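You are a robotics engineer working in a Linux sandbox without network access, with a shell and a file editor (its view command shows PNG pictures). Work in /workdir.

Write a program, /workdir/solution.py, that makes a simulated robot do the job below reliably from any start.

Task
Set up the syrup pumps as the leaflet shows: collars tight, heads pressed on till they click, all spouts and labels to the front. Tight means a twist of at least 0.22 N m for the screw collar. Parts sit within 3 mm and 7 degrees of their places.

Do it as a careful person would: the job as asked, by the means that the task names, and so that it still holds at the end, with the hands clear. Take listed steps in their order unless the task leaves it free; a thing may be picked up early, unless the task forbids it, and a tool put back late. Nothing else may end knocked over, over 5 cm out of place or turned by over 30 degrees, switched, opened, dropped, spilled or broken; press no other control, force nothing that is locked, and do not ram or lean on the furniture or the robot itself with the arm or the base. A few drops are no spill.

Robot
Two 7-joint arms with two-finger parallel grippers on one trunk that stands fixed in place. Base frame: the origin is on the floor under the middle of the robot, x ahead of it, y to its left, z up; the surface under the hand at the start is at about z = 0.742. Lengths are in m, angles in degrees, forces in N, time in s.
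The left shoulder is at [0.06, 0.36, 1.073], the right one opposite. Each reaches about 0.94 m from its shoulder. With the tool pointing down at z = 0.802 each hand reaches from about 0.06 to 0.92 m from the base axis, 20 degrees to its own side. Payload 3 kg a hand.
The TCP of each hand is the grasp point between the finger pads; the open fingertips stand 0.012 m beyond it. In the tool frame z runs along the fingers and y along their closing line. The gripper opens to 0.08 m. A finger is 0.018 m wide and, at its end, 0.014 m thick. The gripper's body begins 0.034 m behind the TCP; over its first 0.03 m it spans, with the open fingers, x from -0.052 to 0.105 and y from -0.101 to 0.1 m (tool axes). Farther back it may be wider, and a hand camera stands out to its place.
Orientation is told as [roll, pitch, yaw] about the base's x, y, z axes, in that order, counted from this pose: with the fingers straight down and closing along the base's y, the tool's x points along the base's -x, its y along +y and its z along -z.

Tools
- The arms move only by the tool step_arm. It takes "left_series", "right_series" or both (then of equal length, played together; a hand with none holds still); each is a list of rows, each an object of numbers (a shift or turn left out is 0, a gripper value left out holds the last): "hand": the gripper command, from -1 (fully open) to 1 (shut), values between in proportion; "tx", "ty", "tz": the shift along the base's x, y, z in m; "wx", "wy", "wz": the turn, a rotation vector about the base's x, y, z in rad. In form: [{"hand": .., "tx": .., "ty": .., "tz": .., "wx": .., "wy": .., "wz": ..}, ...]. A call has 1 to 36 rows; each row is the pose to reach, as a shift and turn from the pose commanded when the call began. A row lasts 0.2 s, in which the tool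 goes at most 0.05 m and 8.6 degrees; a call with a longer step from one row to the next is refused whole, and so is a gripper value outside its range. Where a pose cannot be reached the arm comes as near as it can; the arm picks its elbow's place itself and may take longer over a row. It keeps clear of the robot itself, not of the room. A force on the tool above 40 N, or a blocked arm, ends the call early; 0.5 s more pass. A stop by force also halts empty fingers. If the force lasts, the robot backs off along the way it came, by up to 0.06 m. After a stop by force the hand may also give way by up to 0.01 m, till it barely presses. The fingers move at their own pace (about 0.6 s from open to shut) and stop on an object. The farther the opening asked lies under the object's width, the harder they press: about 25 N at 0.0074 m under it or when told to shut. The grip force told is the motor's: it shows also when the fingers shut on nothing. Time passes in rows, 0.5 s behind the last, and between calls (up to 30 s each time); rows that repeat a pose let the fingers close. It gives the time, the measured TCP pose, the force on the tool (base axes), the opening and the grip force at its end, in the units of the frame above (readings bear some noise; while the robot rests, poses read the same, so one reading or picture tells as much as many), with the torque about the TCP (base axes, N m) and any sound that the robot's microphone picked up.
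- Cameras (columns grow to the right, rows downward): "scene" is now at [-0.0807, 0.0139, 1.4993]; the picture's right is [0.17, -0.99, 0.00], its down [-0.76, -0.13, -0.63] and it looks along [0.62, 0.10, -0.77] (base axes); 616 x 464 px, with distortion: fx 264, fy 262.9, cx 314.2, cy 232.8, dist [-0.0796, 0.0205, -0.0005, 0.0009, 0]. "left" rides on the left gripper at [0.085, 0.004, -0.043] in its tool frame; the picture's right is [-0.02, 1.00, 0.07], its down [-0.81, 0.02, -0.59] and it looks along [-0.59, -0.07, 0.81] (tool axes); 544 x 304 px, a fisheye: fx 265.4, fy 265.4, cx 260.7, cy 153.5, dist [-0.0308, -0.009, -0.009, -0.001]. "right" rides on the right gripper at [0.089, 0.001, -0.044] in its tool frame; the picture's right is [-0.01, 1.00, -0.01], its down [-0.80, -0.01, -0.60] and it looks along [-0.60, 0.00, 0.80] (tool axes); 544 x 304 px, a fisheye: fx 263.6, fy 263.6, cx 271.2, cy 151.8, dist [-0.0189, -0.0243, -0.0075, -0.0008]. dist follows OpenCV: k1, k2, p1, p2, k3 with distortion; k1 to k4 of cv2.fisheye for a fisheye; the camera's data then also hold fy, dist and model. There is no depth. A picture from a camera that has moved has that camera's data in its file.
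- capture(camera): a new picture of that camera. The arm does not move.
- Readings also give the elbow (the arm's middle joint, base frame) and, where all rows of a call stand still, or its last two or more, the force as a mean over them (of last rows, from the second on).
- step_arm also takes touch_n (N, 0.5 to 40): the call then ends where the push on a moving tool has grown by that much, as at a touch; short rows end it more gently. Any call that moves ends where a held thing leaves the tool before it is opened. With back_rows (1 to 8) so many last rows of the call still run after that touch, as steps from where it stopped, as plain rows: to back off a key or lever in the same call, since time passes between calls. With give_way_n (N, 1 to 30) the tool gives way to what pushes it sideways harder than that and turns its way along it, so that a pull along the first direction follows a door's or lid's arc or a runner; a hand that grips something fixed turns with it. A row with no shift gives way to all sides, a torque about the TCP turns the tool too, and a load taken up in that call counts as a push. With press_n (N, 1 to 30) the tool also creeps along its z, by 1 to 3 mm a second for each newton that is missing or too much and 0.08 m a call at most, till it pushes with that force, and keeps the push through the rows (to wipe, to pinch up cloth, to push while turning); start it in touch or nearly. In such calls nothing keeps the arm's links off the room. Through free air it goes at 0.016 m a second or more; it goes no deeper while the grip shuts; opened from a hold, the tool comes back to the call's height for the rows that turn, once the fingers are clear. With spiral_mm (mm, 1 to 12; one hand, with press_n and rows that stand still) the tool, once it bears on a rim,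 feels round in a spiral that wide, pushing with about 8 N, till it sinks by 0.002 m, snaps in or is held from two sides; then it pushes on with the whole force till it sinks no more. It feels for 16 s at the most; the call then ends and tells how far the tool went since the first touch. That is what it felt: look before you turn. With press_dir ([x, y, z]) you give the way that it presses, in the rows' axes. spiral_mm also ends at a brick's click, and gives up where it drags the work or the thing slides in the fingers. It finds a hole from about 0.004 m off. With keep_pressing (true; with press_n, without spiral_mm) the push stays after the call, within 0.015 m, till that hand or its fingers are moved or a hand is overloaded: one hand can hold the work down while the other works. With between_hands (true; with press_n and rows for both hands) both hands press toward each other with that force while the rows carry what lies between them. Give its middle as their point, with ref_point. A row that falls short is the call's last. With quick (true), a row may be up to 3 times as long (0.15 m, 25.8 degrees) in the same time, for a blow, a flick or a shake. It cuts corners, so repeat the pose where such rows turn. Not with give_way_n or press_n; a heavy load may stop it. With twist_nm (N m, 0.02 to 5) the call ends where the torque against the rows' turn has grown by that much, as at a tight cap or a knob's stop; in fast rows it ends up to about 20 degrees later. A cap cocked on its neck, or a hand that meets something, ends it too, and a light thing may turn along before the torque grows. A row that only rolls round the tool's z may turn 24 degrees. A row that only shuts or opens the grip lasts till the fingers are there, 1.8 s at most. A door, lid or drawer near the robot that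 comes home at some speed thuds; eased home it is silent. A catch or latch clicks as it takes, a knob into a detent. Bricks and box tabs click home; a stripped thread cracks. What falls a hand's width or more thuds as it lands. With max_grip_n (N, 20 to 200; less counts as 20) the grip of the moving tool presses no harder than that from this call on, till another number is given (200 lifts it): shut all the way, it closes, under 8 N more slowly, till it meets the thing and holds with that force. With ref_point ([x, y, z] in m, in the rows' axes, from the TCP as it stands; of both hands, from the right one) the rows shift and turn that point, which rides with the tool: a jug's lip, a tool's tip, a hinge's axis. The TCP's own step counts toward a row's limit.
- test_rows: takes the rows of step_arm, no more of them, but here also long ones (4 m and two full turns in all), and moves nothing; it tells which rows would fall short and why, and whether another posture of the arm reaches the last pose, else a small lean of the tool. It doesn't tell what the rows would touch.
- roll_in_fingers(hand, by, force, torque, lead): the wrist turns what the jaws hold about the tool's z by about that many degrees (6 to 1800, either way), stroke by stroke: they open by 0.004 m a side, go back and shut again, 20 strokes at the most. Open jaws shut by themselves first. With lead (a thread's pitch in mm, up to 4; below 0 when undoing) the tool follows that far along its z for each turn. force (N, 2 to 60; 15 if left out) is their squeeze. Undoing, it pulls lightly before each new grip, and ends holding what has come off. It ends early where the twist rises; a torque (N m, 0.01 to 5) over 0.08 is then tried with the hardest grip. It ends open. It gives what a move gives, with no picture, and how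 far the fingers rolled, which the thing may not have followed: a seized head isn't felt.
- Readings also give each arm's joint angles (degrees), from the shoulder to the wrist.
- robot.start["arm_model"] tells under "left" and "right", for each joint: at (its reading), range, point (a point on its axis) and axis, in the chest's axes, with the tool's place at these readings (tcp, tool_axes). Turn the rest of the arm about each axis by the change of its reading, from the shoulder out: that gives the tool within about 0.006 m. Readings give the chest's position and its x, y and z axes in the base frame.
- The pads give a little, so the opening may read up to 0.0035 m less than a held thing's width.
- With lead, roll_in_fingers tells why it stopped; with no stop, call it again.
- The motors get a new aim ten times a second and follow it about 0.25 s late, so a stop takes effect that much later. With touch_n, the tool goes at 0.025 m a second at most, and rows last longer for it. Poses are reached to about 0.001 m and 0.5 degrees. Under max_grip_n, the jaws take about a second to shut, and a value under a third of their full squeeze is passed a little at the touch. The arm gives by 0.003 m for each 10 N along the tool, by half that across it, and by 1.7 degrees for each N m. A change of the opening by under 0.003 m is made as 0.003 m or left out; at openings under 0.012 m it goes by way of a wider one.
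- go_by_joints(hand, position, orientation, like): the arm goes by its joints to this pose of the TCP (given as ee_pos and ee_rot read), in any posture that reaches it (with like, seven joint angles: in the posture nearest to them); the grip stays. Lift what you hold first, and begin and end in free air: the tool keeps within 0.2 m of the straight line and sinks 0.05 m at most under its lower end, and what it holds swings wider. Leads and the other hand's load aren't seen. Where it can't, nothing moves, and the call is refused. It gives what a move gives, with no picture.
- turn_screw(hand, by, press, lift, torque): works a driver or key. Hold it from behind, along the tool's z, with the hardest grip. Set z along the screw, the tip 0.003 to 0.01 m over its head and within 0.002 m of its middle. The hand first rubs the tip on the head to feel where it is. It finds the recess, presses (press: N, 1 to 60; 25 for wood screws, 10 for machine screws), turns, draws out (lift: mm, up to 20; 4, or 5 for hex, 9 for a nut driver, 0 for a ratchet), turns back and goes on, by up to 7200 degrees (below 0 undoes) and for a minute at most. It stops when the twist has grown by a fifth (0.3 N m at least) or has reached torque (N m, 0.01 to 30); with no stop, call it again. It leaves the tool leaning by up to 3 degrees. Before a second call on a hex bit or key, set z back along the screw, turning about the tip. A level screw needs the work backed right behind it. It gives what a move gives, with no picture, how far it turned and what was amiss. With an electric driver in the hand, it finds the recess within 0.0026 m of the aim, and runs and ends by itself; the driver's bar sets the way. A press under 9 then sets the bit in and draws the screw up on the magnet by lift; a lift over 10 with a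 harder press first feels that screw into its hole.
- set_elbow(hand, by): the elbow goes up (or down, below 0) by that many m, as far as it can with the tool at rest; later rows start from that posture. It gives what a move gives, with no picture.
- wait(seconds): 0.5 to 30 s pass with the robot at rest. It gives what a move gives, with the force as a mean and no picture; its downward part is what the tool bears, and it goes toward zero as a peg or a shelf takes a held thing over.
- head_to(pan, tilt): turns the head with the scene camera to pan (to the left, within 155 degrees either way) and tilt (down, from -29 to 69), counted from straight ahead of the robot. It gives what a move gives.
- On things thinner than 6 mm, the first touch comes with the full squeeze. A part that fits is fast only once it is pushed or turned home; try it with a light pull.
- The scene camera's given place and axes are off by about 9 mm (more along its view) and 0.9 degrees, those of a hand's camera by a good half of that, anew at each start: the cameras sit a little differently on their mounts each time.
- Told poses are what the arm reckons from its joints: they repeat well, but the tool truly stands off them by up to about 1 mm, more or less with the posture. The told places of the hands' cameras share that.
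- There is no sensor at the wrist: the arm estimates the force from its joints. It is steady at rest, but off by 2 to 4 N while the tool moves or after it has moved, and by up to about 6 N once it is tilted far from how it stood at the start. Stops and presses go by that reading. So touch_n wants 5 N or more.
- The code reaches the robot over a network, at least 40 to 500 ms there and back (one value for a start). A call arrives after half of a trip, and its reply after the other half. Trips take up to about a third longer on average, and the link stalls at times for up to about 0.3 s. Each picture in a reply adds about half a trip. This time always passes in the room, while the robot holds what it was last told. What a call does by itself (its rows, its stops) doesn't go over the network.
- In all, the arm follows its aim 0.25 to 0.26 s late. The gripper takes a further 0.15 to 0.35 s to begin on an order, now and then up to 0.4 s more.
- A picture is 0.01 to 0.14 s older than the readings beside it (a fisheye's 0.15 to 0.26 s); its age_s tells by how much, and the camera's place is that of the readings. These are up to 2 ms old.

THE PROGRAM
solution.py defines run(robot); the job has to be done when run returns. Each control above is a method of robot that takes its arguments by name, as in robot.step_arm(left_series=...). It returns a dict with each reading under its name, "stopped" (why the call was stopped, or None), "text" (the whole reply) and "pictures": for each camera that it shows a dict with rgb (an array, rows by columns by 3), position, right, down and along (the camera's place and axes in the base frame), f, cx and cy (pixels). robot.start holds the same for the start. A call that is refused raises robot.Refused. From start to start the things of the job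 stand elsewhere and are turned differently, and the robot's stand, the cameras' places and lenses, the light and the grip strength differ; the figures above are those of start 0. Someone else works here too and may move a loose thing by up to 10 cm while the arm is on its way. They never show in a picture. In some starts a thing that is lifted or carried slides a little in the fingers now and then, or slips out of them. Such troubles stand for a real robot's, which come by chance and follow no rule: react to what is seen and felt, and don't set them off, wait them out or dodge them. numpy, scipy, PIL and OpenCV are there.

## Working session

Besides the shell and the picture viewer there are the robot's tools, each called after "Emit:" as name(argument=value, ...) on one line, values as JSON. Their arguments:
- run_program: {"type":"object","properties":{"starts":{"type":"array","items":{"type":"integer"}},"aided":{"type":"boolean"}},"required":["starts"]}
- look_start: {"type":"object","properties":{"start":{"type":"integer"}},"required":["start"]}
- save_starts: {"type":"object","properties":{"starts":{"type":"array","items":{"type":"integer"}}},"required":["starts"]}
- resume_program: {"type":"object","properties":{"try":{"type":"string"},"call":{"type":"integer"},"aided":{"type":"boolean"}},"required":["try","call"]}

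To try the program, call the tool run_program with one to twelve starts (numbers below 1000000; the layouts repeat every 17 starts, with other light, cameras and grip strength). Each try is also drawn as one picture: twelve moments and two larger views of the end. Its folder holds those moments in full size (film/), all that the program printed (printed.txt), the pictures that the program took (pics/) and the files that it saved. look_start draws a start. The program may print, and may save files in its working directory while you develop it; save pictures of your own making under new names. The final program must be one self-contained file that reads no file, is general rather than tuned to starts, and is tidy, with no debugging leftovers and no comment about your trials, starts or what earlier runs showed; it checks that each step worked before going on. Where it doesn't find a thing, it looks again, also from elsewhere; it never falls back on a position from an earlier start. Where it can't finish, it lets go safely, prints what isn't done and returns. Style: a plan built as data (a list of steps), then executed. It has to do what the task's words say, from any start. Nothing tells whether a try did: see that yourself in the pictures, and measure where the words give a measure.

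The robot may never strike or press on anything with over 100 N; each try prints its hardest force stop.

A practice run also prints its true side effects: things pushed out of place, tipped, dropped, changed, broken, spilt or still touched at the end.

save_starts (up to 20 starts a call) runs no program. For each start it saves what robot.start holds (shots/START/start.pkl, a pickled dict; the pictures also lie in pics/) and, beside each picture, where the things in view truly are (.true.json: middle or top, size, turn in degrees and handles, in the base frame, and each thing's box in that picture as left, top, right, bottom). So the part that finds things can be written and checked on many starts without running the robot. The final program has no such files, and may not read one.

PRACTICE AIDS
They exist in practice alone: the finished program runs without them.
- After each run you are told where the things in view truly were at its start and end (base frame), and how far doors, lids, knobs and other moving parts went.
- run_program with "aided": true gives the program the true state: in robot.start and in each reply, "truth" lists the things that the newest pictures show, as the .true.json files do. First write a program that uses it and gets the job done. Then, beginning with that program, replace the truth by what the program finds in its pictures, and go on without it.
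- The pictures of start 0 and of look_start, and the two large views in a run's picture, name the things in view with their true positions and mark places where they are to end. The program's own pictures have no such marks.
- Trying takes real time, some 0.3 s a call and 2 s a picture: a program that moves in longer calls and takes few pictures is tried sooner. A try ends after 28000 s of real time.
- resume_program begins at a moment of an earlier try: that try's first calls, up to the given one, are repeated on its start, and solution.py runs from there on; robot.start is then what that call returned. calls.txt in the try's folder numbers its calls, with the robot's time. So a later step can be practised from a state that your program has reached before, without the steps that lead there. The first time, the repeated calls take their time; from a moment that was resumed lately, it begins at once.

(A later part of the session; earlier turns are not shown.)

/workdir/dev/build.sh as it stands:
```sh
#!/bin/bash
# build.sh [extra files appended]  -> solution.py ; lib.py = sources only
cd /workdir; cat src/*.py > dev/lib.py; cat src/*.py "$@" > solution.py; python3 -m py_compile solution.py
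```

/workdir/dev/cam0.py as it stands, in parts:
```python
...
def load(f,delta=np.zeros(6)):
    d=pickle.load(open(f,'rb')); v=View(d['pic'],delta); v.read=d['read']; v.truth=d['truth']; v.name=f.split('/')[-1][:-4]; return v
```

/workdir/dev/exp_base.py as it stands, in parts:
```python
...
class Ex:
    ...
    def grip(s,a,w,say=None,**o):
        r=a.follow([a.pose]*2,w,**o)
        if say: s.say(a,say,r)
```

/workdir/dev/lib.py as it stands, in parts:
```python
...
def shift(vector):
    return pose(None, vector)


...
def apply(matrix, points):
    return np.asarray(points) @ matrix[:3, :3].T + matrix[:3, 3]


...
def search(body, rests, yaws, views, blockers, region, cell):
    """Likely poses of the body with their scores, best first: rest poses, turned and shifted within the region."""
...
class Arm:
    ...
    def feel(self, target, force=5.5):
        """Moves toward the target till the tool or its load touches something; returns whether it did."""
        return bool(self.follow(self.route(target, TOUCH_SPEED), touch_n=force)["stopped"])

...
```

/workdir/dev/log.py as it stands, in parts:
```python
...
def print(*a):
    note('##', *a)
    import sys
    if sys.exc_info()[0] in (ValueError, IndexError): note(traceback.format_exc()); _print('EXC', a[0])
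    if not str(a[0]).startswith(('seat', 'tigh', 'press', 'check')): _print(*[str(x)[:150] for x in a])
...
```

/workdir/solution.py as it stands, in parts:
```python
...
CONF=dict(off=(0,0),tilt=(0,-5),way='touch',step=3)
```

Emit:
resume_program(try="050_start158", call=772, aided=true)

```text
start 158: the program ran to its end; ended at 1709 s after 6 calls; force stops 0; side effects: ts head2 is still touched; picture: runs/053_start158/film.png
truly, at the start (base frame, m): drip trough middle [0.446, 0.147, 0.754], turned 97.0 degrees; maple plate middle [0.541, -0.205, 0.767], turned 56.0 degrees; maple bottle middle [0.445, 0.33, 0.8], turned -117.0 degrees; pump stem middle [0.716, -0.121, 0.823], turned 133.0 degrees; berry plate middle [0.459, -0.325, 0.767], turned 56.0 degrees; berry bottle middle [0.732, 0.183, 0.8], turned 90.0 degrees; pump stem middle [0.695, -0.171, 0.823], turned -164.0 degrees; honey plate middle [0.5, -0.265, 0.767], turned 56.0 degrees; honey bottle middle [0.608, 0.557, 0.8], turned -105.0 degrees; pump stem middle [0.675, -0.221, 0.823], turned -169.0 degrees; screw collar middle [0.44, -0.074, 0.755], turned 7.0 degrees; pump head middle [0.559, 0.35, 0.77], turned -89.0 degrees; screw collar middle [0.391, -0.252, 0.755], turned 73.0 degrees; pump head middle [0.586, 0.303, 0.77], turned -84.0 degrees; screw collar middle [0.357, -0.324, 0.755], turned 114.0 degrees; pump head middle [0.62, 0.22, 0.758], turned 122.0 degrees
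truly, at the end (base frame, m): drip trough middle [0.531, 0.061, 0.76], turned 82.0 degrees; maple plate middle [0.581, 0.132, 0.768], turned -98.0 degrees; maple bottle middle [0.627, 0.125, 0.806], turned -98.0 degrees; pump stem middle [0.606, -0.028, 0.832], turned 140.0 degrees; berry plate middle [0.569, 0.054, 0.768], turned -98.0 degrees; berry bottle middle [0.617, 0.049, 0.806], turned -98.0 degrees; pump stem middle [0.617, 0.049, 0.832], turned -133.0 degrees; honey plate middle [0.559, -0.022, 0.768], turned -99.0 degrees; honey bottle middle [0.606, -0.028, 0.806], turned -99.0 degrees; pump stem middle [0.628, 0.125, 0.832], turned -162.0 degrees; screw collar middle [0.606, -0.028, 0.859], turned -91.0 degrees; pump head middle [0.599, 0.13, 0.906], turned -98.0 degrees; screw collar middle [0.617, 0.049, 0.859], turned -46.0 degrees; pump head middle [0.587, 0.052, 0.922], turned -98.0 degrees; screw collar middle [0.627, 0.125, 0.859], turned 105.0 degrees; pump head middle [0.62, 0.22, 0.758], turned 122.0 degrees
top [-1.3, -0.5, 30.6] [2.4, -0.8, 1.9] b-100/0/806 s-135/0/832 c-49/0/859 h-98/4/916  
touch [-0.9, -0.7, 24.8] [2.4, -0.7, 0.8] b-98/0/807 s-134/0/833 c-48/0/860 h-98/4/911  stopped in row 4 (
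up [-1.1, -0.6, 35.5] [1.8, 0.9, -2.7] b-98/0/817 s-134/0/844 c-48/0/870 h-98/4/921  
twist [-1.4, -0.8, 35.6] [1.4, -1.0, -0.8] b-96/0/816 s-132/0/842 c-46/0/869 h-98/4/921  
rock [-1.6, -1.0, 35.8] [1.3, 1.7, 1.7] b-98/0/806 s-133/0/832 c-46/0/859 h-98/4/922  
rock [-1.2, -0.2, 35.6] [0.7, 0.1, -0.3] b-98/0/806 s-133/0/832 c-46/0/859 h-98/4/922
```

```bash
cd /workdir && cat > dev/exp9.py <<'E'
import numpy as np
from scipy.spatial.transform import Rotation as R
def run(robot):
    C=CONF; P=np.array(C['P']); out=open('log.txt','w'); r=robot.start; rng=np.random.default_rng(C['seed'])
    def st(r): return {t['name'].split()[1]:t for t in r.get('truth') or [] if np.linalg.norm(np.array(t['centre'][:2])-P)<0.04}
    def ang(r): T=st(r); return np.array([T['collar']['yaw']-T['bottle']['yaw'],T['stem']['yaw']-T['bottle']['yaw'],T['bottle']['yaw']])
    rot=lambda r:R.from_euler('xyz',r['left_ee_rot'],degrees=True); R0=rot(r); L=np.array([0,0,.021])
    def go(r,p,q,step,rest=0,**k):
        d=p+q.apply(L)-L-np.array(r['left_ee_pos']); w=(q*R0*rot(r).inv()).as_rotvec(); n=max(2,int(np.ceil(np.linalg.norm(d)/step)))
        return robot.step_arm(left_series=[dict(zip(('tx','ty','tz','wx','wy','wz'),(np.r_[d,w]*min(1,(i+1)/n)).tolist())) for i in range(n+rest)],**k)
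    wrap=lambda a:((a+180)%360-180).astype(int).tolist(); a00=ang(r); ev=[]; rim=C['rim']; ins=[np.array(C['mid'])]*3; n_in=0
    for i in range(C['n']):
        off=np.mean(ins[-8:],0)+rng.uniform(-1,1,2)*C['spread']; tilt=rng.uniform(-1,1,2)*C['tilt']; q=R.from_rotvec(np.radians([*tilt,0])); sp=C['speeds'][i%len(C['speeds'])]
        top=np.r_[P+off*1e-3,rim+.008]
        r=go(r,top,q,.004,1); a0=ang(r)
        r=go(r,top-(0,0,.020),q,sp*1e-3,touch_n=5.5); a1=ang(r); depth=(rim-r['left_ee_pos'][2])*1e3; heard=r.get('heard'); ht=st(r)['head']['tilt']
        r=go(r,top-(0,0,.0065),q,.003)
        if depth>1.5:
            ins.append(off); n_in+=1
        for k in range(4):
            if st(r)['bottle']['centre'][2]<C['bz']+.0015: break
            r=robot.step_arm(left_series=[{'wx':(.05+.01*k)*a} for a in (1,2,3,2,1,0,-1,-2,-3,-2,-1,0)],ref_point=[0,0,-.021])
        a2=ang(r); line=f'{i} sp{sp} off {off.round(1)} tilt {tilt.round(0)} {ht} depth {depth:.1f} touch {wrap(a1-a0)} free {k} {wrap(a2-a1)} total {wrap(a2-a00)} {heard or ""}'
        print(line,file=out,flush=True)
        if max(abs(wrap(a1-a0)[0]),abs(wrap(a2-a1)[0]))>3: print(line)
        if heard or k==3 or abs(wrap(a2-a00)[0])>C.get('stop',60): break
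    print('end',n_in,line)
E
dev/x9 "P=(.616,.048),rim=.9278,bz=.806,mid=(.4,-.3),spread=1.0,tilt=4,speeds=(3,),seed=1,n=60"
```

```text
(no output)
```

Emit:
resume_program(try="050_start158", call=772, aided=true)

```text
start 158: the program ran to its end; ended at 1726 s after 15 calls; force stops 0; side effects: ts head2 is still touched; picture: runs/054_start158/film.png
truly, at the start (base frame, m): drip trough middle [0.446, 0.147, 0.754], turned 97.0 degrees; maple plate middle [0.541, -0.205, 0.767], turned 56.0 degrees; maple bottle middle [0.445, 0.33, 0.8], turned -117.0 degrees; pump stem middle [0.716, -0.121, 0.823], turned 133.0 degrees; berry plate middle [0.459, -0.325, 0.767], turned 56.0 degrees; berry bottle middle [0.732, 0.183, 0.8], turned 90.0 degrees; pump stem middle [0.695, -0.171, 0.823], turned -164.0 degrees; honey plate middle [0.5, -0.265, 0.767], turned 56.0 degrees; honey bottle middle [0.608, 0.557, 0.8], turned -105.0 degrees; pump stem middle [0.675, -0.221, 0.823], turned -169.0 degrees; screw collar middle [0.44, -0.074, 0.755], turned 7.0 degrees; pump head middle [0.559, 0.35, 0.77], turned -89.0 degrees; screw collar middle [0.391, -0.252, 0.755], turned 73.0 degrees; pump head middle [0.586, 0.303, 0.77], turned -84.0 degrees; screw collar middle [0.357, -0.324, 0.755], turned 114.0 degrees; pump head middle [0.62, 0.22, 0.758], turned 122.0 degrees
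truly, at the end (base frame, m): drip trough middle [0.531, 0.061, 0.76], turned 82.0 degrees; maple plate middle [0.581, 0.132, 0.768], turned -98.0 degrees; maple bottle middle [0.627, 0.125, 0.806], turned -98.0 degrees; pump stem middle [0.606, -0.028, 0.832], turned 140.0 degrees; berry plate middle [0.569, 0.054, 0.768], turned -98.0 degrees; berry bottle middle [0.616, 0.048, 0.806], turned -97.0 degrees; pump stem middle [0.616, 0.048, 0.832], turned -132.0 degrees; honey plate middle [0.559, -0.022, 0.768], turned -99.0 degrees; honey bottle middle [0.606, -0.028, 0.806], turned -99.0 degrees; pump stem middle [0.628, 0.125, 0.832], turned -162.0 degrees; screw collar middle [0.606, -0.028, 0.859], turned -91.0 degrees; pump head middle [0.599, 0.13, 0.906], turned -98.0 degrees; screw collar middle [0.616, 0.048, 0.859], turned -46.0 degrees; pump head middle [0.588, 0.052, 0.918], turned -98.0 degrees; screw collar middle [0.627, 0.125, 0.859], turned 105.0 degrees; pump head middle [0.62, 0.22, 0.758], turned 122.0 degrees
end 3 2 sp3 off [ 0.4 -1.1] tilt [2. 0.] 2 depth 2.3 touch [-1, -1, 0] free 3 [1, 1, 1] total [0, 0, 3]
```

```bash
cd /workdir && cat runs/054_start158/log.txt; sed -i 's/for k in range(4):/for k in range(8):/; s/k==3/k==7/; s/(.05+.01\*k)/(.06+.01*k)/' dev/exp9.py; dev/x9 "P=(.616,.048),rim=.9278,bz=.806,mid=(.4,-.3),spread=1.0,tilt=4,speeds=(3,),seed=1,n=60"
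```

```text
0 sp3 off [0.4 0.6] tilt [-3.  4.] 5 depth 2.2 touch [0, 0, 2] free 1 [0, 0, 0] total [0, 0, 2] 
1 sp3 off [ 0.  -0.2] tilt [ 3. -1.] 4 depth 2.0 touch [-1, -1, 0] free 2 [1, 1, 0] total [0, 0, 2] 
2 sp3 off [ 0.4 -1.1] tilt [2. 0.] 2 depth 2.3 touch [-1, -1, 0] free 3 [1, 1, 1] total [0, 0, 3] 
```

Emit:
resume_program(try="050_start158", call=772, aided=true)

```text
start 158: the program ran to its end; ended at 2242 s after 285 calls; force stops 0; side effects: ts head2 is still touched; ts collar2 was turned back after it was tightened; picture: runs/055_start158/film.png
truly, at the start (base frame, m): drip trough middle [0.446, 0.147, 0.754], turned 97.0 degrees; maple plate middle [0.541, -0.205, 0.767], turned 56.0 degrees; maple bottle middle [0.445, 0.33, 0.8], turned -117.0 degrees; pump stem middle [0.716, -0.121, 0.823], turned 133.0 degrees; berry plate middle [0.459, -0.325, 0.767], turned 56.0 degrees; berry bottle middle [0.732, 0.183, 0.8], turned 90.0 degrees; pump stem middle [0.695, -0.171, 0.823], turned -164.0 degrees; honey plate middle [0.5, -0.265, 0.767], turned 56.0 degrees; honey bottle middle [0.608, 0.557, 0.8], turned -105.0 degrees; pump stem middle [0.675, -0.221, 0.823], turned -169.0 degrees; screw collar middle [0.44, -0.074, 0.755], turned 7.0 degrees; pump head middle [0.559, 0.35, 0.77], turned -89.0 degrees; screw collar middle [0.391, -0.252, 0.755], turned 73.0 degrees; pump head middle [0.586, 0.303, 0.77], turned -84.0 degrees; screw collar middle [0.357, -0.324, 0.755], turned 114.0 degrees; pump head middle [0.62, 0.22, 0.758], turned 122.0 degrees
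truly, at the end (base frame, m): drip trough middle [0.531, 0.061, 0.76], turned 82.0 degrees; maple plate middle [0.581, 0.132, 0.768], turned -98.0 degrees; maple bottle middle [0.627, 0.125, 0.806], turned -98.0 degrees; pump stem middle [0.606, -0.028, 0.832], turned 140.0 degrees; berry plate middle [0.569, 0.054, 0.768], turned -98.0 degrees; berry bottle middle [0.616, 0.048, 0.806], turned -97.0 degrees; pump stem middle [0.616, 0.049, 0.832], turned -126.0 degrees; honey plate middle [0.559, -0.022, 0.768], turned -99.0 degrees; honey bottle middle [0.606, -0.028, 0.806], turned -99.0 degrees; pump stem middle [0.628, 0.125, 0.832], turned -162.0 degrees; screw collar middle [0.606, -0.028, 0.859], turned -91.0 degrees; pump head middle [0.599, 0.13, 0.906], turned -98.0 degrees; screw collar middle [0.616, 0.048, 0.859], turned -15.0 degrees; pump head middle [0.587, 0.055, 0.915], turned -99.0 degrees; screw collar middle [0.627, 0.125, 0.859], turned 105.0 degrees; pump head middle [0.62, 0.22, 0.758], turned 122.0 degrees
52 sp3 off [ 0.4 -0.1] tilt [-3.  4.] 7 depth 3.2 touch [28, 4, 0] free 4 [0, -1, 0] total [29, 3, 2] 
end 50 59 sp3 off [0.1 1.4] tilt [ 4. -4.] 6 depth 1.3 touch [0, -1, 1] free 1 [0, 0, 0] total [31, 6, 3]
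```

```bash
cd /workdir; awk '{print $(NF-13),$(NF-12),$(NF-11)}' runs/055_start158/log.txt | grep -o '.*' >/dev/null; grep -o 'touch \[[^]]*\]' runs/055_start158/log.txt | sort | uniq -c | sort -rn | head -20 | tr '\n' ' '; python3 - <<'E'
s=open('dev/exp9.py').read()
s=s.replace("r=go(r,top-(0,0,.020),q,sp*1e-3,touch_n=5.5);","r=go(r,top-(0,0,.020),q,sp*1e-3,touch_n=5.5) if sp>0 else go(r,top-(0,0,.014),q,-sp*1e-3);")
s=s.replace("for k in range(8):","for k in range(12):").replace("k==7","k==11").replace("(.06+.01*k)","(.06+.005*k)")
open('dev/exp9.py','w').write(s)
E
dev/x9 "P=(.616,.048),rim=.9278,bz=.806,mid=(.4,-.3),spread=1.0,tilt=4,speeds=(3,.8,-3,-8),seed=2,n=300,stop=1000"
```

```text
     19 touch [0, 0, 0]       6 touch [0, 0, 1]       6 touch [0, 0, -1]       4 touch [1, 0, 0]       3 touch [0, 1, -1]       3 touch [0, -1, 1]       3 touch [-1, 0, 0]       2 touch [0, 1, 0]       2 touch [-1, 0, -1]       2 touch [-1, -1, 2]       2 touch [-1, -1, 1]       2 touch [-1, -1, 0]       1 touch [28, 4, 0]       1 touch [1, 1, 1]       1 touch [1, 1, -1]       1 touch [1, 0, -1]       1 touch [-1, 0, 2]       1 touch [-1, 0, 1] 
```

Emit:
resume_program(try="050_start158", call=772, aided=true)

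```text
start 158: the program ran to its end; ended at 3855 s after 1196 calls; force stops 0; side effects: ts head2 is still touched; ts collar2 was turned back after it was tightened; picture: runs/056_start158/film.png
truly, at the start (base frame, m): drip trough middle [0.446, 0.147, 0.754], turned 97.0 degrees; maple plate middle [0.541, -0.205, 0.767], turned 56.0 degrees; maple bottle middle [0.445, 0.33, 0.8], turned -117.0 degrees; pump stem middle [0.716, -0.121, 0.823], turned 133.0 degrees; berry plate middle [0.459, -0.325, 0.767], turned 56.0 degrees; berry bottle middle [0.732, 0.183, 0.8], turned 90.0 degrees; pump stem middle [0.695, -0.171, 0.823], turned -164.0 degrees; honey plate middle [0.5, -0.265, 0.767], turned 56.0 degrees; honey bottle middle [0.608, 0.557, 0.8], turned -105.0 degrees; pump stem middle [0.675, -0.221, 0.823], turned -169.0 degrees; screw collar middle [0.44, -0.074, 0.755], turned 7.0 degrees; pump head middle [0.559, 0.35, 0.77], turned -89.0 degrees; screw collar middle [0.391, -0.252, 0.755], turned 73.0 degrees; pump head middle [0.586, 0.303, 0.77], turned -84.0 degrees; screw collar middle [0.357, -0.324, 0.755], turned 114.0 degrees; pump head middle [0.62, 0.22, 0.758], turned 122.0 degrees
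truly, at the end (base frame, m): drip trough middle [0.531, 0.061, 0.76], turned 82.0 degrees; maple plate middle [0.581, 0.132, 0.768], turned -98.0 degrees; maple bottle middle [0.627, 0.125, 0.806], turned -98.0 degrees; pump stem middle [0.606, -0.028, 0.832], turned 140.0 degrees; berry plate middle [0.569, 0.054, 0.768], turned -98.0 degrees; berry bottle middle [0.616, 0.048, 0.807], turned -98.0 degrees; pump stem middle [0.617, 0.047, 0.833], turned -122.0 degrees; honey plate middle [0.559, -0.022, 0.768], turned -99.0 degrees; honey bottle middle [0.606, -0.028, 0.806], turned -99.0 degrees; pump stem middle [0.628, 0.125, 0.832], turned -162.0 degrees; screw collar middle [0.606, -0.028, 0.859], turned -91.0 degrees; pump head middle [0.599, 0.13, 0.906], turned -98.0 degrees; screw collar middle [0.616, 0.048, 0.86], turned 9.0 degrees; pump head middle [0.589, 0.051, 0.914], turned -97.0 degrees; screw collar middle [0.627, 0.125, 0.859], turned 105.0 degrees; pump head middle [0.62, 0.22, 0.758], turned 122.0 degrees
14 sp-3 off [0.6 0.5] tilt [-1. -2.] 0 depth -0.5 touch [15, 5, 0] free 0 [0, 0, 0] total [15, 5, 2] 
26 sp-3 off [0.8 0.4] tilt [-4. -2.] 3 depth 3.4 touch [5, 1, 0] free 0 [0, 1, 0] total [22, 8, 2] 
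146 sp-3 off [1.8 0.2] tilt [-3.  1.] 4 depth 3.4 touch [11, 3, -1] free 1 [0, -2, 1] total [47, -1, 2] 
177 sp0.8 off [2.7 0.2] tilt [-2. -2.] 3 depth 2.2 touch [5, -1, -1] free 1 [0, -1, 1] total [52, -1, 2] 
end 246 299 sp-8 off [ 3.3 -0.8] tilt [-0.  2.] 0 depth 2.4 touch [0, 0, 0] free 0 [0, 0, 0] total [56, 11, 2]
```

```bash
cd /workdir; python3 - <<'E'
import pickle,numpy as np,re
R=pickle.load(open('/workdir/tmp/ht.pkl','rb')); O=[]
for x in R:
    t=open(f'runs/{x[0]}/log.txt').read(); m=re.search(rf'\[{x[1]}\] +lowered \[(.*)\]',t)
    if not m: continue
    o=np.array(m[1].split(),float); O.append(o)
    if abs(x[5])>1.5: print(x[0],x[1],o,x[5],x[7])
O=np.array(O); print(O.mean(0),O.std(0),np.percentile(np.linalg.norm(O[:,:2],axis=1),[50,75,90]))
W={}
for x in R:
    t=open(f'runs/{x[0]}/log.txt').read(); W[x[0]]=(x[-1],np.median([float(v) for v in re.findall(r'wind_up (-?[\d.]+)',t)]))
W=np.array(list(W.values()))
for lo,hi in((.8,.925),(.925,.97),(.97,1.1)): w=W[(W[:,0]>lo)&(W[:,0]<=hi),1]; print(lo,hi,len(w),np.percentile(w,[0,25,50,75,100]).round(2))
rows=[]
for l in open('runs/056_start158/log.txt'):
    m=re.match(r'(\d+) sp(\S+) off \[(.*?)\] tilt \[(.*?)\] (\d+) depth (\S+) touch \[(-?\d+)',l); rows.append([int(m[1]),float(m[2]),*map(float,m[3].split()),*map(float,m[4].split()),float(m[6]),int(m[7])])
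rows=np.array(rows); np.set_printoptions(suppress=True,linewidth=200)
a=rows[:44]; print(a[(a[:,6]<1.5)|(a[:,7]>3)]); print(a[a[:,6]>1.5][:,2:4].mean(0))
E
```

```text
043_start108 929 [ 0.5 -0.5  7.1] 51.0 1
043_start109 764 [0.4 0.7 6.4] 11.0 5
047_start132 872 [ 1.  -0.3  6.3] 2.0 0
047_start132 896 [0.7 0.7 7.4] 19.0 5
050_start158 773 [ 0.7 -1.   6.9] 21.0 1
[ 0.22544643 -0.03258929  6.609375  ] [0.37999621 0.49222571 0.83471101] [0.50990195 0.78102497 1.00349129]
0.8 0.925 29 [0.33 0.38 0.42 0.47 0.58]
0.925 0.97 24 [0.33 0.4  0.45 0.5  0.59]
0.97 1.1 27 [0.35 0.45 0.5  0.55 0.66]
[[ 5.   0.8 -0.  -0.2  3.   2.   1.4  1. ]
 [ 9.   0.8  0.2  0.1  3.  -0.   1.3  0. ]
 [14.  -3.   0.6  0.5 -1.  -2.  -0.5 15. ]
 [25.   0.8 -0.2 -0.9  1.  -2.   1.3 -1. ]
 [26.  -3.   0.8  0.4 -4.  -2.   3.4  5. ]
 [29.   0.8  0.7 -1.5  4.   1.   0.1  0. ]
 [30.  -3.  -0.7 -1.   1.  -1.  -0.6  0. ]
 [37.   0.8 -0.5  0.2  4.  -2.   0.6 -1. ]
 [38.  -3.   0.5 -1.   2.  -3.   0.   1. ]
 [42.  -3.   1.3 -1.4 -2.  -1.  -0.9  0. ]]
[ 0.19375  -0.434375]
```

```bash
cd /workdir && dev/e <<'E'
sub('70','''                touched = arm.feel(shift((arm.grip.drop or -2 * MM) * Z) @ seated)
''','''                stages = (*(height - CENTRING_STEPS), arm.grip.drop or -2 * MM)
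                touched = any(arm.feel(shift(stage * Z) @ seated) for stage in stages)
''')
sub('70','''# How far a load may be expected''','''# The way down to a seat begins with short steps, in which the arm takes out its sideways error.
CENTRING_STEPS = np.array([2, 4, 6]) * MM

# How far a load may be expected''')
E
for x in 043_start109:761 047_start132:893 046_start115:867 041_start100:890 050_start154:841; do r=${x%:*}; c=${x#*:}; echo $r; dev/L $r $((c-16)) $c 130 | grep -v legs | grep -v STEP | tail -3; done; grep -hE "measure_load" runs/04[367]*/log.txt runs/050*/log.txt | wc -l
```

```text
043_start109
[749] confirm True 0.81 0.81 0.86 moved 0.2 0.1 err 0.3 0.8 -0.8 yaw -0 tilt 0/0
[757] confirm True 0.65 0.65 0.74 moved 0.3 0.0 err 0.1 0.5 -0.8 yaw -0 tilt 0/0
047_start132
[884] confirm True 0.64 0.67 0.79 max 0.79 moved 0.6 0.5 err -0.5 2.0 -2.6 yaw -0 tilt 0/5
[888] confirm True 0.62 0.63 0.67 moved 0.1 0.2 err -0.3 2.0 -2.6 yaw -0 tilt 0/5
[893] measure_load 0.65 0.63 0.54 max 0.7 moved 1.0 1.8 err 0.3 -0.7 -2.6 yaw -0 tilt 2/5
046_start115
[858] confirm True 0.62 0.66 0.8 max 0.8 moved 0.9 0.5 err -0.2 1.8 -2.6 yaw -0 tilt 0/5
[862] confirm True 0.6 0.58 0.66 moved 0.7 0.0 err -0.3 1.1 -2.6 yaw -0 tilt 0/5
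[867] measure_load 0.42 0.49 0.54 max 0.54 moved 0.8 0.3 err 1.4 0.4 -2.7 yaw -1 tilt 0/5
041_start100
[879] remeasure True 0.53 0.74 0.52 moved 0.3 0.2 err 0.0 -0.0 1.6 yaw -1 tilt 0/5
[885] confirm True 0.52 0.64 0.81 max 0.81 moved 0.3 1.2 err 0.1 -0.6 1.6 yaw 0 tilt 0/5
[890] measure_load 0.52 0.58 0.63 max 0.63 moved 0.2 0.5 err -0.0 -0.5 1.2 yaw 1 tilt 0/5
050_start154
[832] confirm True 0.76 0.76 0.76 max 0.85 moved 0.3 0.1 err 0.6 -0.6 0.0 yaw -1 tilt 1/0
[836] confirm True 0.81 0.82 0.47 max 0.84 moved 0.4 0.3 err 0.3 -0.5 0.0 yaw -1 tilt 1/0
[841] measure_load 0.26 0.52 0.58 max 0.58 moved 2.7 7.7 err 0.3 -0.1 -1.6 yaw -0 tilt 8/4
826
```

```bash
cd /workdir && dev/build.sh dev/log.py && tail -3 solution.py | cut -c1-80 && awk 'length>120{print FILENAME": "FNR}' src/*.py; python3 dev/unused.py
```

```text
    finally:
        r = RIGS[0]; note('END cpu', round(time.process_time()))
        pickle.dump({'start': dict(robot.start), 'log': LOG, 'snaps': SNAPS, 'wo
def run 2422
def check 2357
long [] lines 2435
```

Emit:
run_program(starts=[162], aided=true)

```text
start 162: the program ran to its end; ended at 2160 s after 1002 calls; force stops 1, the hardest at 40 N; side effects: none; picture: runs/057_start162/film.png
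truly, at the start (base frame, m): drip trough middle [0.379, 0.037, 0.744], turned -94.0 degrees; maple plate middle [0.596, -0.214, 0.758], turned -112.0 degrees; maple bottle middle [0.315, 0.352, 0.792], turned -84.0 degrees; pump stem middle [0.791, -0.089, 0.816], turned 114.0 degrees; berry plate middle [0.625, -0.144, 0.758], turned 68.0 degrees; berry bottle middle [0.35, 0.213, 0.792], turned -26.0 degrees; pump stem middle [0.768, -0.141, 0.816], turned 33.0 degrees; honey plate middle [0.567, -0.284, 0.758], turned -112.0 degrees; honey bottle middle [0.45, 0.363, 0.792], turned 106.0 degrees; pump stem middle [0.745, -0.193, 0.816], turned 152.0 degrees; screw collar middle [0.395, -0.129, 0.745], turned -125.0 degrees; pump head middle [0.537, 0.514, 0.747], turned 69.0 degrees; screw collar middle [0.394, -0.225, 0.745], turned 21.0 degrees; pump head middle [0.598, 0.396, 0.759], turned 130.0 degrees; screw collar middle [0.469, -0.373, 0.745], turned -103.0 degrees; pump head middle [0.565, 0.327, 0.753], turned -90.0 degrees
truly, at the end (base frame, m): drip trough middle [0.462, 0.057, 0.75], turned -79.0 degrees; maple plate middle [0.485, 0.145, 0.759], turned -79.0 degrees; maple bottle middle [0.534, 0.154, 0.798], turned -79.0 degrees; pump stem middle [0.567, -0.005, 0.826], turned 158.0 degrees; berry plate middle [0.502, 0.066, 0.759], turned -78.0 degrees; berry bottle middle [0.55, 0.075, 0.798], turned -79.0 degrees; pump stem middle [0.551, 0.075, 0.826], turned 38.0 degrees; honey plate middle [0.517, -0.015, 0.759], turned -79.0 degrees; honey bottle middle [0.566, -0.005, 0.798], turned -80.0 degrees; pump stem middle [0.534, 0.155, 0.826], turned 158.0 degrees; screw collar middle [0.55, 0.075, 0.854], turned -24.0 degrees; pump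 head middle [0.504, 0.149, 0.903], turned -79.0 degrees; screw collar middle [0.534, 0.154, 0.854], turned 102.0 degrees; pump head middle [0.537, -0.011, 0.903], turned -78.0 degrees; screw collar middle [0.566, -0.005, 0.854], turned -17.0 degrees; pump head middle [0.521, 0.069, 0.903], turned -79.0 degrees
All steps are done.
```

```bash
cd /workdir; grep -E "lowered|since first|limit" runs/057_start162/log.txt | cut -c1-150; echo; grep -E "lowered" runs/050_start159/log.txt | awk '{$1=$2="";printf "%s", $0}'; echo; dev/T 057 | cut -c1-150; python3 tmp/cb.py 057
```

```text
[63]    lowered [ 0.3 -0.1  1.3]
[100]    lowered [-0.   0.   1.5]
[136]    lowered [-0.9  0.1  1.5]
[166]    lowered [0.4 0.1 0.9]
[197]    lowered [ 0.9 -0.5  2. ]
[234]    lowered [0.2 0.8 0.9]
[271]    lowered [0.1 0.1 3.4]
[307]    lowered [-0.   0.4  0.1]
[337]    lowered [-0.4 -0.  -0.1]
[365]    lowered [0.7 0.  0.3]
[394]    lowered [0.1 0.3 2.3]
[531]    lowered [0.5 0.1 3.5]
[667]    lowered [0.3 1.2 1.7]
[767]    lowered [0.2 0.6 7.4]
[794]    lowered [ 0.3 -0.2  6.1]
[820]    lowered [ 1.4 -0.1  7.3]
[821]     step_arm left [ 0.5684 -0.0044  0.916 ] F [-3.1, -0.8, -0.6] heard: snap | stopped in row 5 (left hand): the force on the tool passed its li

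  [-1. -1.6 0.9]  [-0.9 -0.7 3.7]  [-0.9 -0.6 0.5]  [-1. 1.4 0.4]  [ 0.1 -0.5 0.8]  [-0.2 -0.6 0.8]  [-0.4 -0.1 0.8]  [0.8 0.3 0.2]  [-0.1 0.5 -0. ]  [-0. 1.1 0.4]  [-0. 0.2 2.3]  [1. 0.9 5.5]  [0.8 0.2 5.1]  [-0.1 -0.7 6.5]  [ 0.3 -0.1 7.2]  [0.6 0.3 5.9]
== 057_start162 [1002] END cpu 173
057_start162 +1 +0 +1
```

```bash
cd /workdir && dev/p <<'E'
r=Run('057_start162')
for c in (767,794,820,667,136):
    out=[]
    for i in range(c-6,c+2):
        n,k,d=r.log[i-1]; s='left' if 'left_series' in r.log[c-1][1] else 'right'
        p=np.array(d[s+'_ee_pos'])*1e3; p0=np.array(r.log[c-1][2][s+'_ee_pos'])*1e3
        out.append(f"{(p-p0).round(1).tolist()}{np.array(d[s+'_ee_rot'][:2]).tolist()}".replace(' ',''))
    print(c,*out)
E
grep -hE "limit at" runs/04[1367]*/log.txt runs/05[07]*/log.txt | cut -c1-150 | head; grep -h -B1 "passed its" runs/04[1367]*/log.txt runs/05[07]*/log.txt | cut -c1-140
```

```text
767 [-0.2,-1.0,22.2][0.0,0.0] [-0.2,-1.0,22.2][0.0,0.0] [0.7,-0.6,21.1][0.0,0.0] [0.5,-0.5,19.4][0.0,0.0] [-0.5,-0.6,17.3][0.0,0.0] [-0.4,-0.4,15.1][0.0,0.0] [0.0,0.0,0.0][0.0,0.0] [1.8,-0.5,-7.2][0.2,0.5]
794 [0.0,0.9,43.0][0.0,-0.1] [0.2,-1.0,22.4][-0.7,0.3] [-0.2,-0.6,22.0][-0.7,0.3] [-0.3,-0.5,19.8][-0.7,0.3] [-0.5,0.3,18.7][-1.0,0.1] [-0.6,0.0,16.3][-1.0,0.1] [0.0,0.0,0.0][-1.0,0.2] [1.5,-0.6,-6.7][-0.9,-0.4]
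820 [-2.1,0.2,39.2][0.0,0.0] [-1.3,-0.1,20.4][0.0,-0.1] [-1.2,-0.1,20.5][0.0,-0.1] [-1.2,0.1,19.5][0.0,-0.1] [-1.2,0.1,17.3][0.0,-0.1] [-1.3,0.2,15.4][0.0,-0.1] [0.0,0.0,0.0][0.0,0.3] [0.3,0.0,-5.8][0.1,0.4]
667 [-0.5,-2.5,68.8][-0.2,0.0] [-0.5,-2.5,68.8][-0.2,0.0] [-0.7,-0.2,67.4][0.2,0.0] [-0.5,-1.0,66.1][0.2,0.0] [-0.5,-1.0,63.7][0.2,0.0] [-0.3,-0.9,61.4][0.2,0.0] [0.0,0.0,0.0][0.2,0.1] [0.1,-1.0,0.0][0.2,0.1]
136 [0.8,-0.6,24.6][-0.1,0.3] [0.7,-0.6,24.6][-0.1,0.3] [0.9,-0.8,22.4][-0.1,0.3] [0.9,0.0,20.3][0.2,-0.2] [0.8,0.2,17.6][0.2,0.1] [1.0,-0.2,12.0][0.2,0.3] [0.0,0.0,0.0][0.1,-0.4] [0.0,0.0,0.0][0.1,-0.4]
[663]     step_arm left [0.583  0.15   0.9242] F [-1.6, 0.8, -0.6] heard: snap | stopped in row 4 (left hand): the force on the tool passed its limit 
[807]     step_arm left [0.6487 0.0033 0.933 ] F [-1.0, -0.1, 0.8] heard: snap | stopped in row 5 (left hand): the force on the tool passed its limit 
[387]     roll_in_fingers right [0.5331 0.1547 0.8707] F [-1.3, -0.5, 2.4] stopped: the force on the tool passed its limit at 40 N (the readings are f
[350]     step_arm left [0.5893 0.0375 0.8315] F [-0.3, 1.3, 2.6] stopped in row 15 (left hand): the force on the tool passed its limit at 40 N (the r
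[774]     step_arm left [0.6204 0.0464 0.9186] F [1.5, -0.9, 0.4] heard: snap | stopped in row 9 (left hand): the force on the tool passed its limit a
[265]     step_arm left [0.6581 0.0068 0.8414] F [-1.2, -0.1, -0.7] stopped in row 15 (left hand): the force on the tool passed its limit at 40 N (the
[821]     step_arm left [ 0.5684 -0.0044  0.916 ] F [-3.1, -0.8, -0.6] heard: snap | stopped in row 5 (left hand): the force on the tool passed its li
[662]    lowered [ 0.5 -1.1  6.5]
[663]     step_arm left [0.583  0.15   0.9242] F [-1.6, 0.8, -0.6] heard: snap | stopped in row 4 (left hand): the force on the tool passed 
--
[806]    lowered [ 0.1 -0.3  6.9]
[807]     step_arm left [0.6487 0.0033 0.933 ] F [-1.0, -0.1, 0.8] heard: snap | stopped in row 5 (left hand): the force on the tool passed 
--
[385]     roll_in_fingers right [0.5328 0.1545 0.8689] F [-1.2, -1.1, 0.3] fingers rolled: 180.0 | strokes: 3
[387]     roll_in_fingers right [0.5331 0.1547 0.8707] F [-1.3, -0.5, 2.4] stopped: the force on the tool passed its limit at 40 N (the read
--
[347]    measure_load  0.77 0.85 0.73 max 0.85 moved 1.2 0.1 err 0.6 0.8 0.4 yaw 0 tilt 0/1
[350]     step_arm left [0.5893 0.0375 0.8315] F [-0.3, 1.3, 2.6] stopped in row 15 (left hand): the force on the tool passed its limit at 4
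--
[773]    lowered [ 0.7 -1.   6.9]
[774]     step_arm left [0.6204 0.0464 0.9186] F [1.5, -0.9, 0.4] heard: snap | stopped in row 9 (left hand): the force on the tool passed i
--
[262]    measure_load  0.49 0.72 0.45 max 0.72 moved 0.4 0.1 err 0.7 0.6 4.0 yaw 0 tilt 0/0
[265]     step_arm left [0.6581 0.0068 0.8414] F [-1.2, -0.1, -0.7] stopped in row 15 (left hand): the force on the tool passed its limit at
--
[820]    lowered [ 1.4 -0.1  7.3]
[821]     step_arm left [ 0.5684 -0.0044  0.916 ] F [-3.1, -0.8, -0.6] heard: snap | stopped in row 5 (left hand): the force on the tool pas
```

```bash
cd /workdir && cp -r src tmp/src_ctx13b && dev/build.sh && cat src/10_models.py src/20_camera.py src/25_colour.py | grep -nE '#|"""' | cut -c1-150; grep -nE "open\(|pickle|truth|import|start [0-9]|trial run" solution.py; tail -22 solution.py; wc solution.py; grep -n -B3 -A3 '^# ------' solution.py | grep -c .; python3 - <<'E'
import re
s=open('/workdir/solution.py').read()
for m in re.finditer(r'(\n*)# -{20,} (.*)',s): print(len(m[1]),m[2])
E
```

```text
1:# ---------------------------------------------------------------------------------------------- models
2:# Each part is drawn as it sits in the finished station: its foot at z = 0 and its front toward -x.
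49:    """Both fingers in the tool frame, as the hand's camera sees them."""
59:    """The dark pads of the open fingers."""
65:    """The room that the fingers, palm, camera and wrist take in the tool frame, also on their way in."""
77:    """A shape at a place."""
82:    colour: str = None      # the colour map that shows it
84:    steady: bool = True     # whether nothing is known to have moved it since it was measured
85:    fast: bool = False      # whether it is screwed, clamped or clicked in place
86:    lost: bool = False      # whether it has to be searched for
99:        """The body turned about a point of its model."""
103:        """Whether the other body fills the same room."""
116:        """Whether one of the faces on which it can rest is level and at the bottom."""
123:        """As Shape.entry, in the base frame."""
132:# ---------------------------------------------------------------------------------------------- cameras
139:    """How a camera truly sits, counted from the place that the robot tells for it."""
146:    """One picture of a hand's fisheye camera."""
175:        """Pixels of the points, and whether each lies in the picture."""
192:        """Which points lie in the picture with neither the fingers nor one of the bodies in front of them."""
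203:        """For each pixel, how far off it can show something new of this colour, given the fingers and the bodies."""
222:    """Redness, yellowness and brightness; a camera's cast and the light only add to these."""
228:    """0 at low, 1 at high."""
233:    """Notes on each mount how its camera shows the table top: as the most common hue in the work area."""
247:    """The even stretches of a picture that have the table's colour somewhere; sheen and soft shadows belong to them."""
258:    """For each material, how much every pixel looks like it (0 to 1). Colours count from the table's."""
9:import itertools
10:import warnings
11:from contextlib import contextmanager, suppress
12:from dataclasses import dataclass, field, replace
13:from functools import cached_property, lru_cache
15:import cv2
16:import numpy as np
17:from scipy import ndimage
18:from scipy.spatial import ConvexHull, KDTree
19:from scipy.spatial.transform import Rotation
        A step that fails is put off, with those that build on it: first till the other parts of its kind are out
        of the way, then till the end."""
        rounds = [list(steps) for _, steps in itertools.groupby(plan, key=lambda step: step.kind)]
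        for step in [step for steps in rounds for step in 2 * steps] + plan:
            if step in plan and not any(map(step.builds_on, plan[:plan.index(step)])) and self.carry_out(step):
                plan.remove(step)


def run(robot):
    rig = Rig(robot)
    job = Job(rig)
    undone = ["the whole job"]
    try:
        undone = job.prepare()
        job.execute(undone)
    except SETBACKS as trouble:
        print(trouble)
    finally:
        job.free_hands()
        with suppress(*SETBACKS):
            rig.park()
        print("Not done: " + "; ".join(map(str, undone)) if undone else "All steps are done.")
  2435  15287 127197 solution.py
87
3 geometry
3 models
3 cameras
2 edge fitting
4 searching
3 the work area
2 arms
3 grasp planning
3 moving and looking
3 handling
3 the plan
```

```bash
cd /workdir && cat dev/build.sh && for f in src/*.py; do echo "== $f"; head -n 3 $f | cat -A | cut -c1-100; echo ...; tail -n 3 $f | cat -A | cut -c1-100; done
```

```text
#!/bin/bash
# build.sh [extra files appended]  -> solution.py ; lib.py = sources only
cd /workdir; cat src/*.py > dev/lib.py; cat src/*.py "$@" > solution.py; python3 -m py_compile solution.py
== src/00_geometry.py
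"""Sets up the syrup station: trough, name plates, bottles, pump stems, screw collars and pump heads
$
Every part has a small solid model. The models are found in the pictures by colour and fitted to the
...
    return [wall + (x, y, 0) for wall in long + short]$
$
$
== src/10_models.py
# ---------------------------------------------------------------------------------------------- mod
# Each part is drawn as it sits in the finished station: its foot at z = 0 and its front toward -x.$
$
...
        return shares$
$
$
== src/20_camera.py
# ---------------------------------------------------------------------------------------------- cam
$
GAMMA = 2.2$
...
$
LOOKS_LIKE = {"rack": ("white", "metal"), "leaflet": ("white", "metal", "wood", "dark")}$
$
== src/25_colour.py
$
def colour_logs(rgb):$
    """Redness, yellowness and brightness; a camera's cast and the light only add to these."""$
...
        maps[name] = cv2.morphologyEx(maps[name], cv2.MORPH_OPEN, np.ones((3, 3)))$
    return {"table": table.astype(np.float32), **{name: likeness * ~table for name, likeness in maps
$
== src/30_fit.py
# ---------------------------------------------------------------------------------------------- edg
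$
@dataclass$
...
NEAR, FAR = (4, 3, 3, 2, 2), (15, 11, 8, 6, 4, 3, 2, 2)$
$
$
== src/35_search.py
$
# ---------------------------------------------------------------------------------------------- sea
$
...
    return sorted(views, key=lambda view: -view.unhidden(points, others).mean()$
                  / np.linalg.norm(view.eye - body.middle))[:count]$
$
== src/40_world.py
$
# ---------------------------------------------------------------------------------------------- the
$
...
        tints.append(bottle[strength >= np.percentile(strength, 80)].mean(0))$
    return flavours_of(tints, margin=0.25)$
$
== src/50_arm.py
# ---------------------------------------------------------------------------------------------- arm
$
DOWN = pose(np.diag([-1.0, 1.0, -1.0]))$
...
            replies += [self.link.call("wait", seconds=0.5) for _ in range(2)]$
            torques.append(np.mean([reply[f"{self.side}_ft_torque"][2] for reply in replies]))$
        return torques$
== src/55_planning.py
$
$
# ---------------------------------------------------------------------------------------------- gra
...
        cloud = self.world.cloud(but=[part])$
        openings = [min(width + 2 * gap, FULL_OPENING) for gap in (LEAST_GAP, 5 * MM, 7 * MM, 9 * MM
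        return max(openings, key=lambda opening: min((opening - width) / 2, clearance(tool, opening,
== src/60_rig.py
$
$
# ---------------------------------------------------------------------------------------------- mov
...
            face = max(unvisited, key=scores.get)$
            unvisited.remove(face)$
            views = views + [self.look(print_patches(face)[0].reshape(-1, 3), (), [part], -face.pose
== src/70_handling.py
$
$
# ---------------------------------------------------------------------------------------------- han
...
        arm.set_opening(0)$
        arm.move(end)$
        arm.set_opening(opening)$
== src/80_plan.py
$
$
# ---------------------------------------------------------------------------------------------- the
...
        with suppress(*SETBACKS):$
            rig.park()$
        print("Not done: " + "; ".join(map(str, undone)) if undone else "All steps are done.")$
```

```bash
cd /workdir && python3 - <<'E'
import glob
files=sorted(glob.glob('src/*.py'))
for i,f in enumerate(files):
    t=open(f).read().strip('\n')+'\n'
    if i: t='\n\n'+t
    open(f,'w').write(t)
E
dev/build.sh && wc -l solution.py && grep -n -B3 '^# -----' solution.py | cut -c1-130 && python3 dev/unused.py; awk 'length>120' solution.py | wc -l; grep -n 'truth\|open(\|pickle\|imwrite\|\.save' solution.py; diff <(cat tmp/src_ctx13b/*.py | grep -v '^$') <(grep -v '^$' solution.py) && echo same
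```

```text
2436 solution.py
35-    """No way is seen to go on with a step as things lie now."""
36-
37-
38:# ---------------------------------------------------------------------------------------------- geometry
--
211-    return [wall + (x, y, 0) for wall in long + short]
212-
213-
214:# ---------------------------------------------------------------------------------------------- models
--
342-        return shares
343-
344-
345:# ---------------------------------------------------------------------------------------------- cameras
--
489-    return {"table": table.astype(np.float32), **{name: likeness * ~table for name, likeness in maps.items()}}
490-
491-
492:# ---------------------------------------------------------------------------------------------- edge fitting
--
649-NEAR, FAR = (4, 3, 3, 2, 2), (15, 11, 8, 6, 4, 3, 2, 2)
650-
651-
652:# ---------------------------------------------------------------------------------------------- searching
--
759-                  / np.linalg.norm(view.eye - body.middle))[:count]
760-
761-
762:# ---------------------------------------------------------------------------------------------- the work area
--
1183-    return flavours_of(tints, margin=0.25)
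1184-
1185-
1186:# ---------------------------------------------------------------------------------------------- arms
--
1452-        return torques
1453-
1454-
1455:# ---------------------------------------------------------------------------------------------- grasp planning
--
1705-        return max(openings, key=lambda opening: min((opening - width) / 2, clearance(tool, opening, cloud)))
1706-
1707-
1708:# ---------------------------------------------------------------------------------------------- moving and looking
--
1953-            views = views + [self.look(print_patches(face)[0].reshape(-1, 3), (), [part], -face.pose[:3, 0])]
1954-
1955-
1956:# ---------------------------------------------------------------------------------------------- handling
--
2269-        arm.set_opening(opening)
2270-
2271-
2272:# ---------------------------------------------------------------------------------------------- the plan
def run 2423
def check 2358
long [] lines 2436
0
same
```

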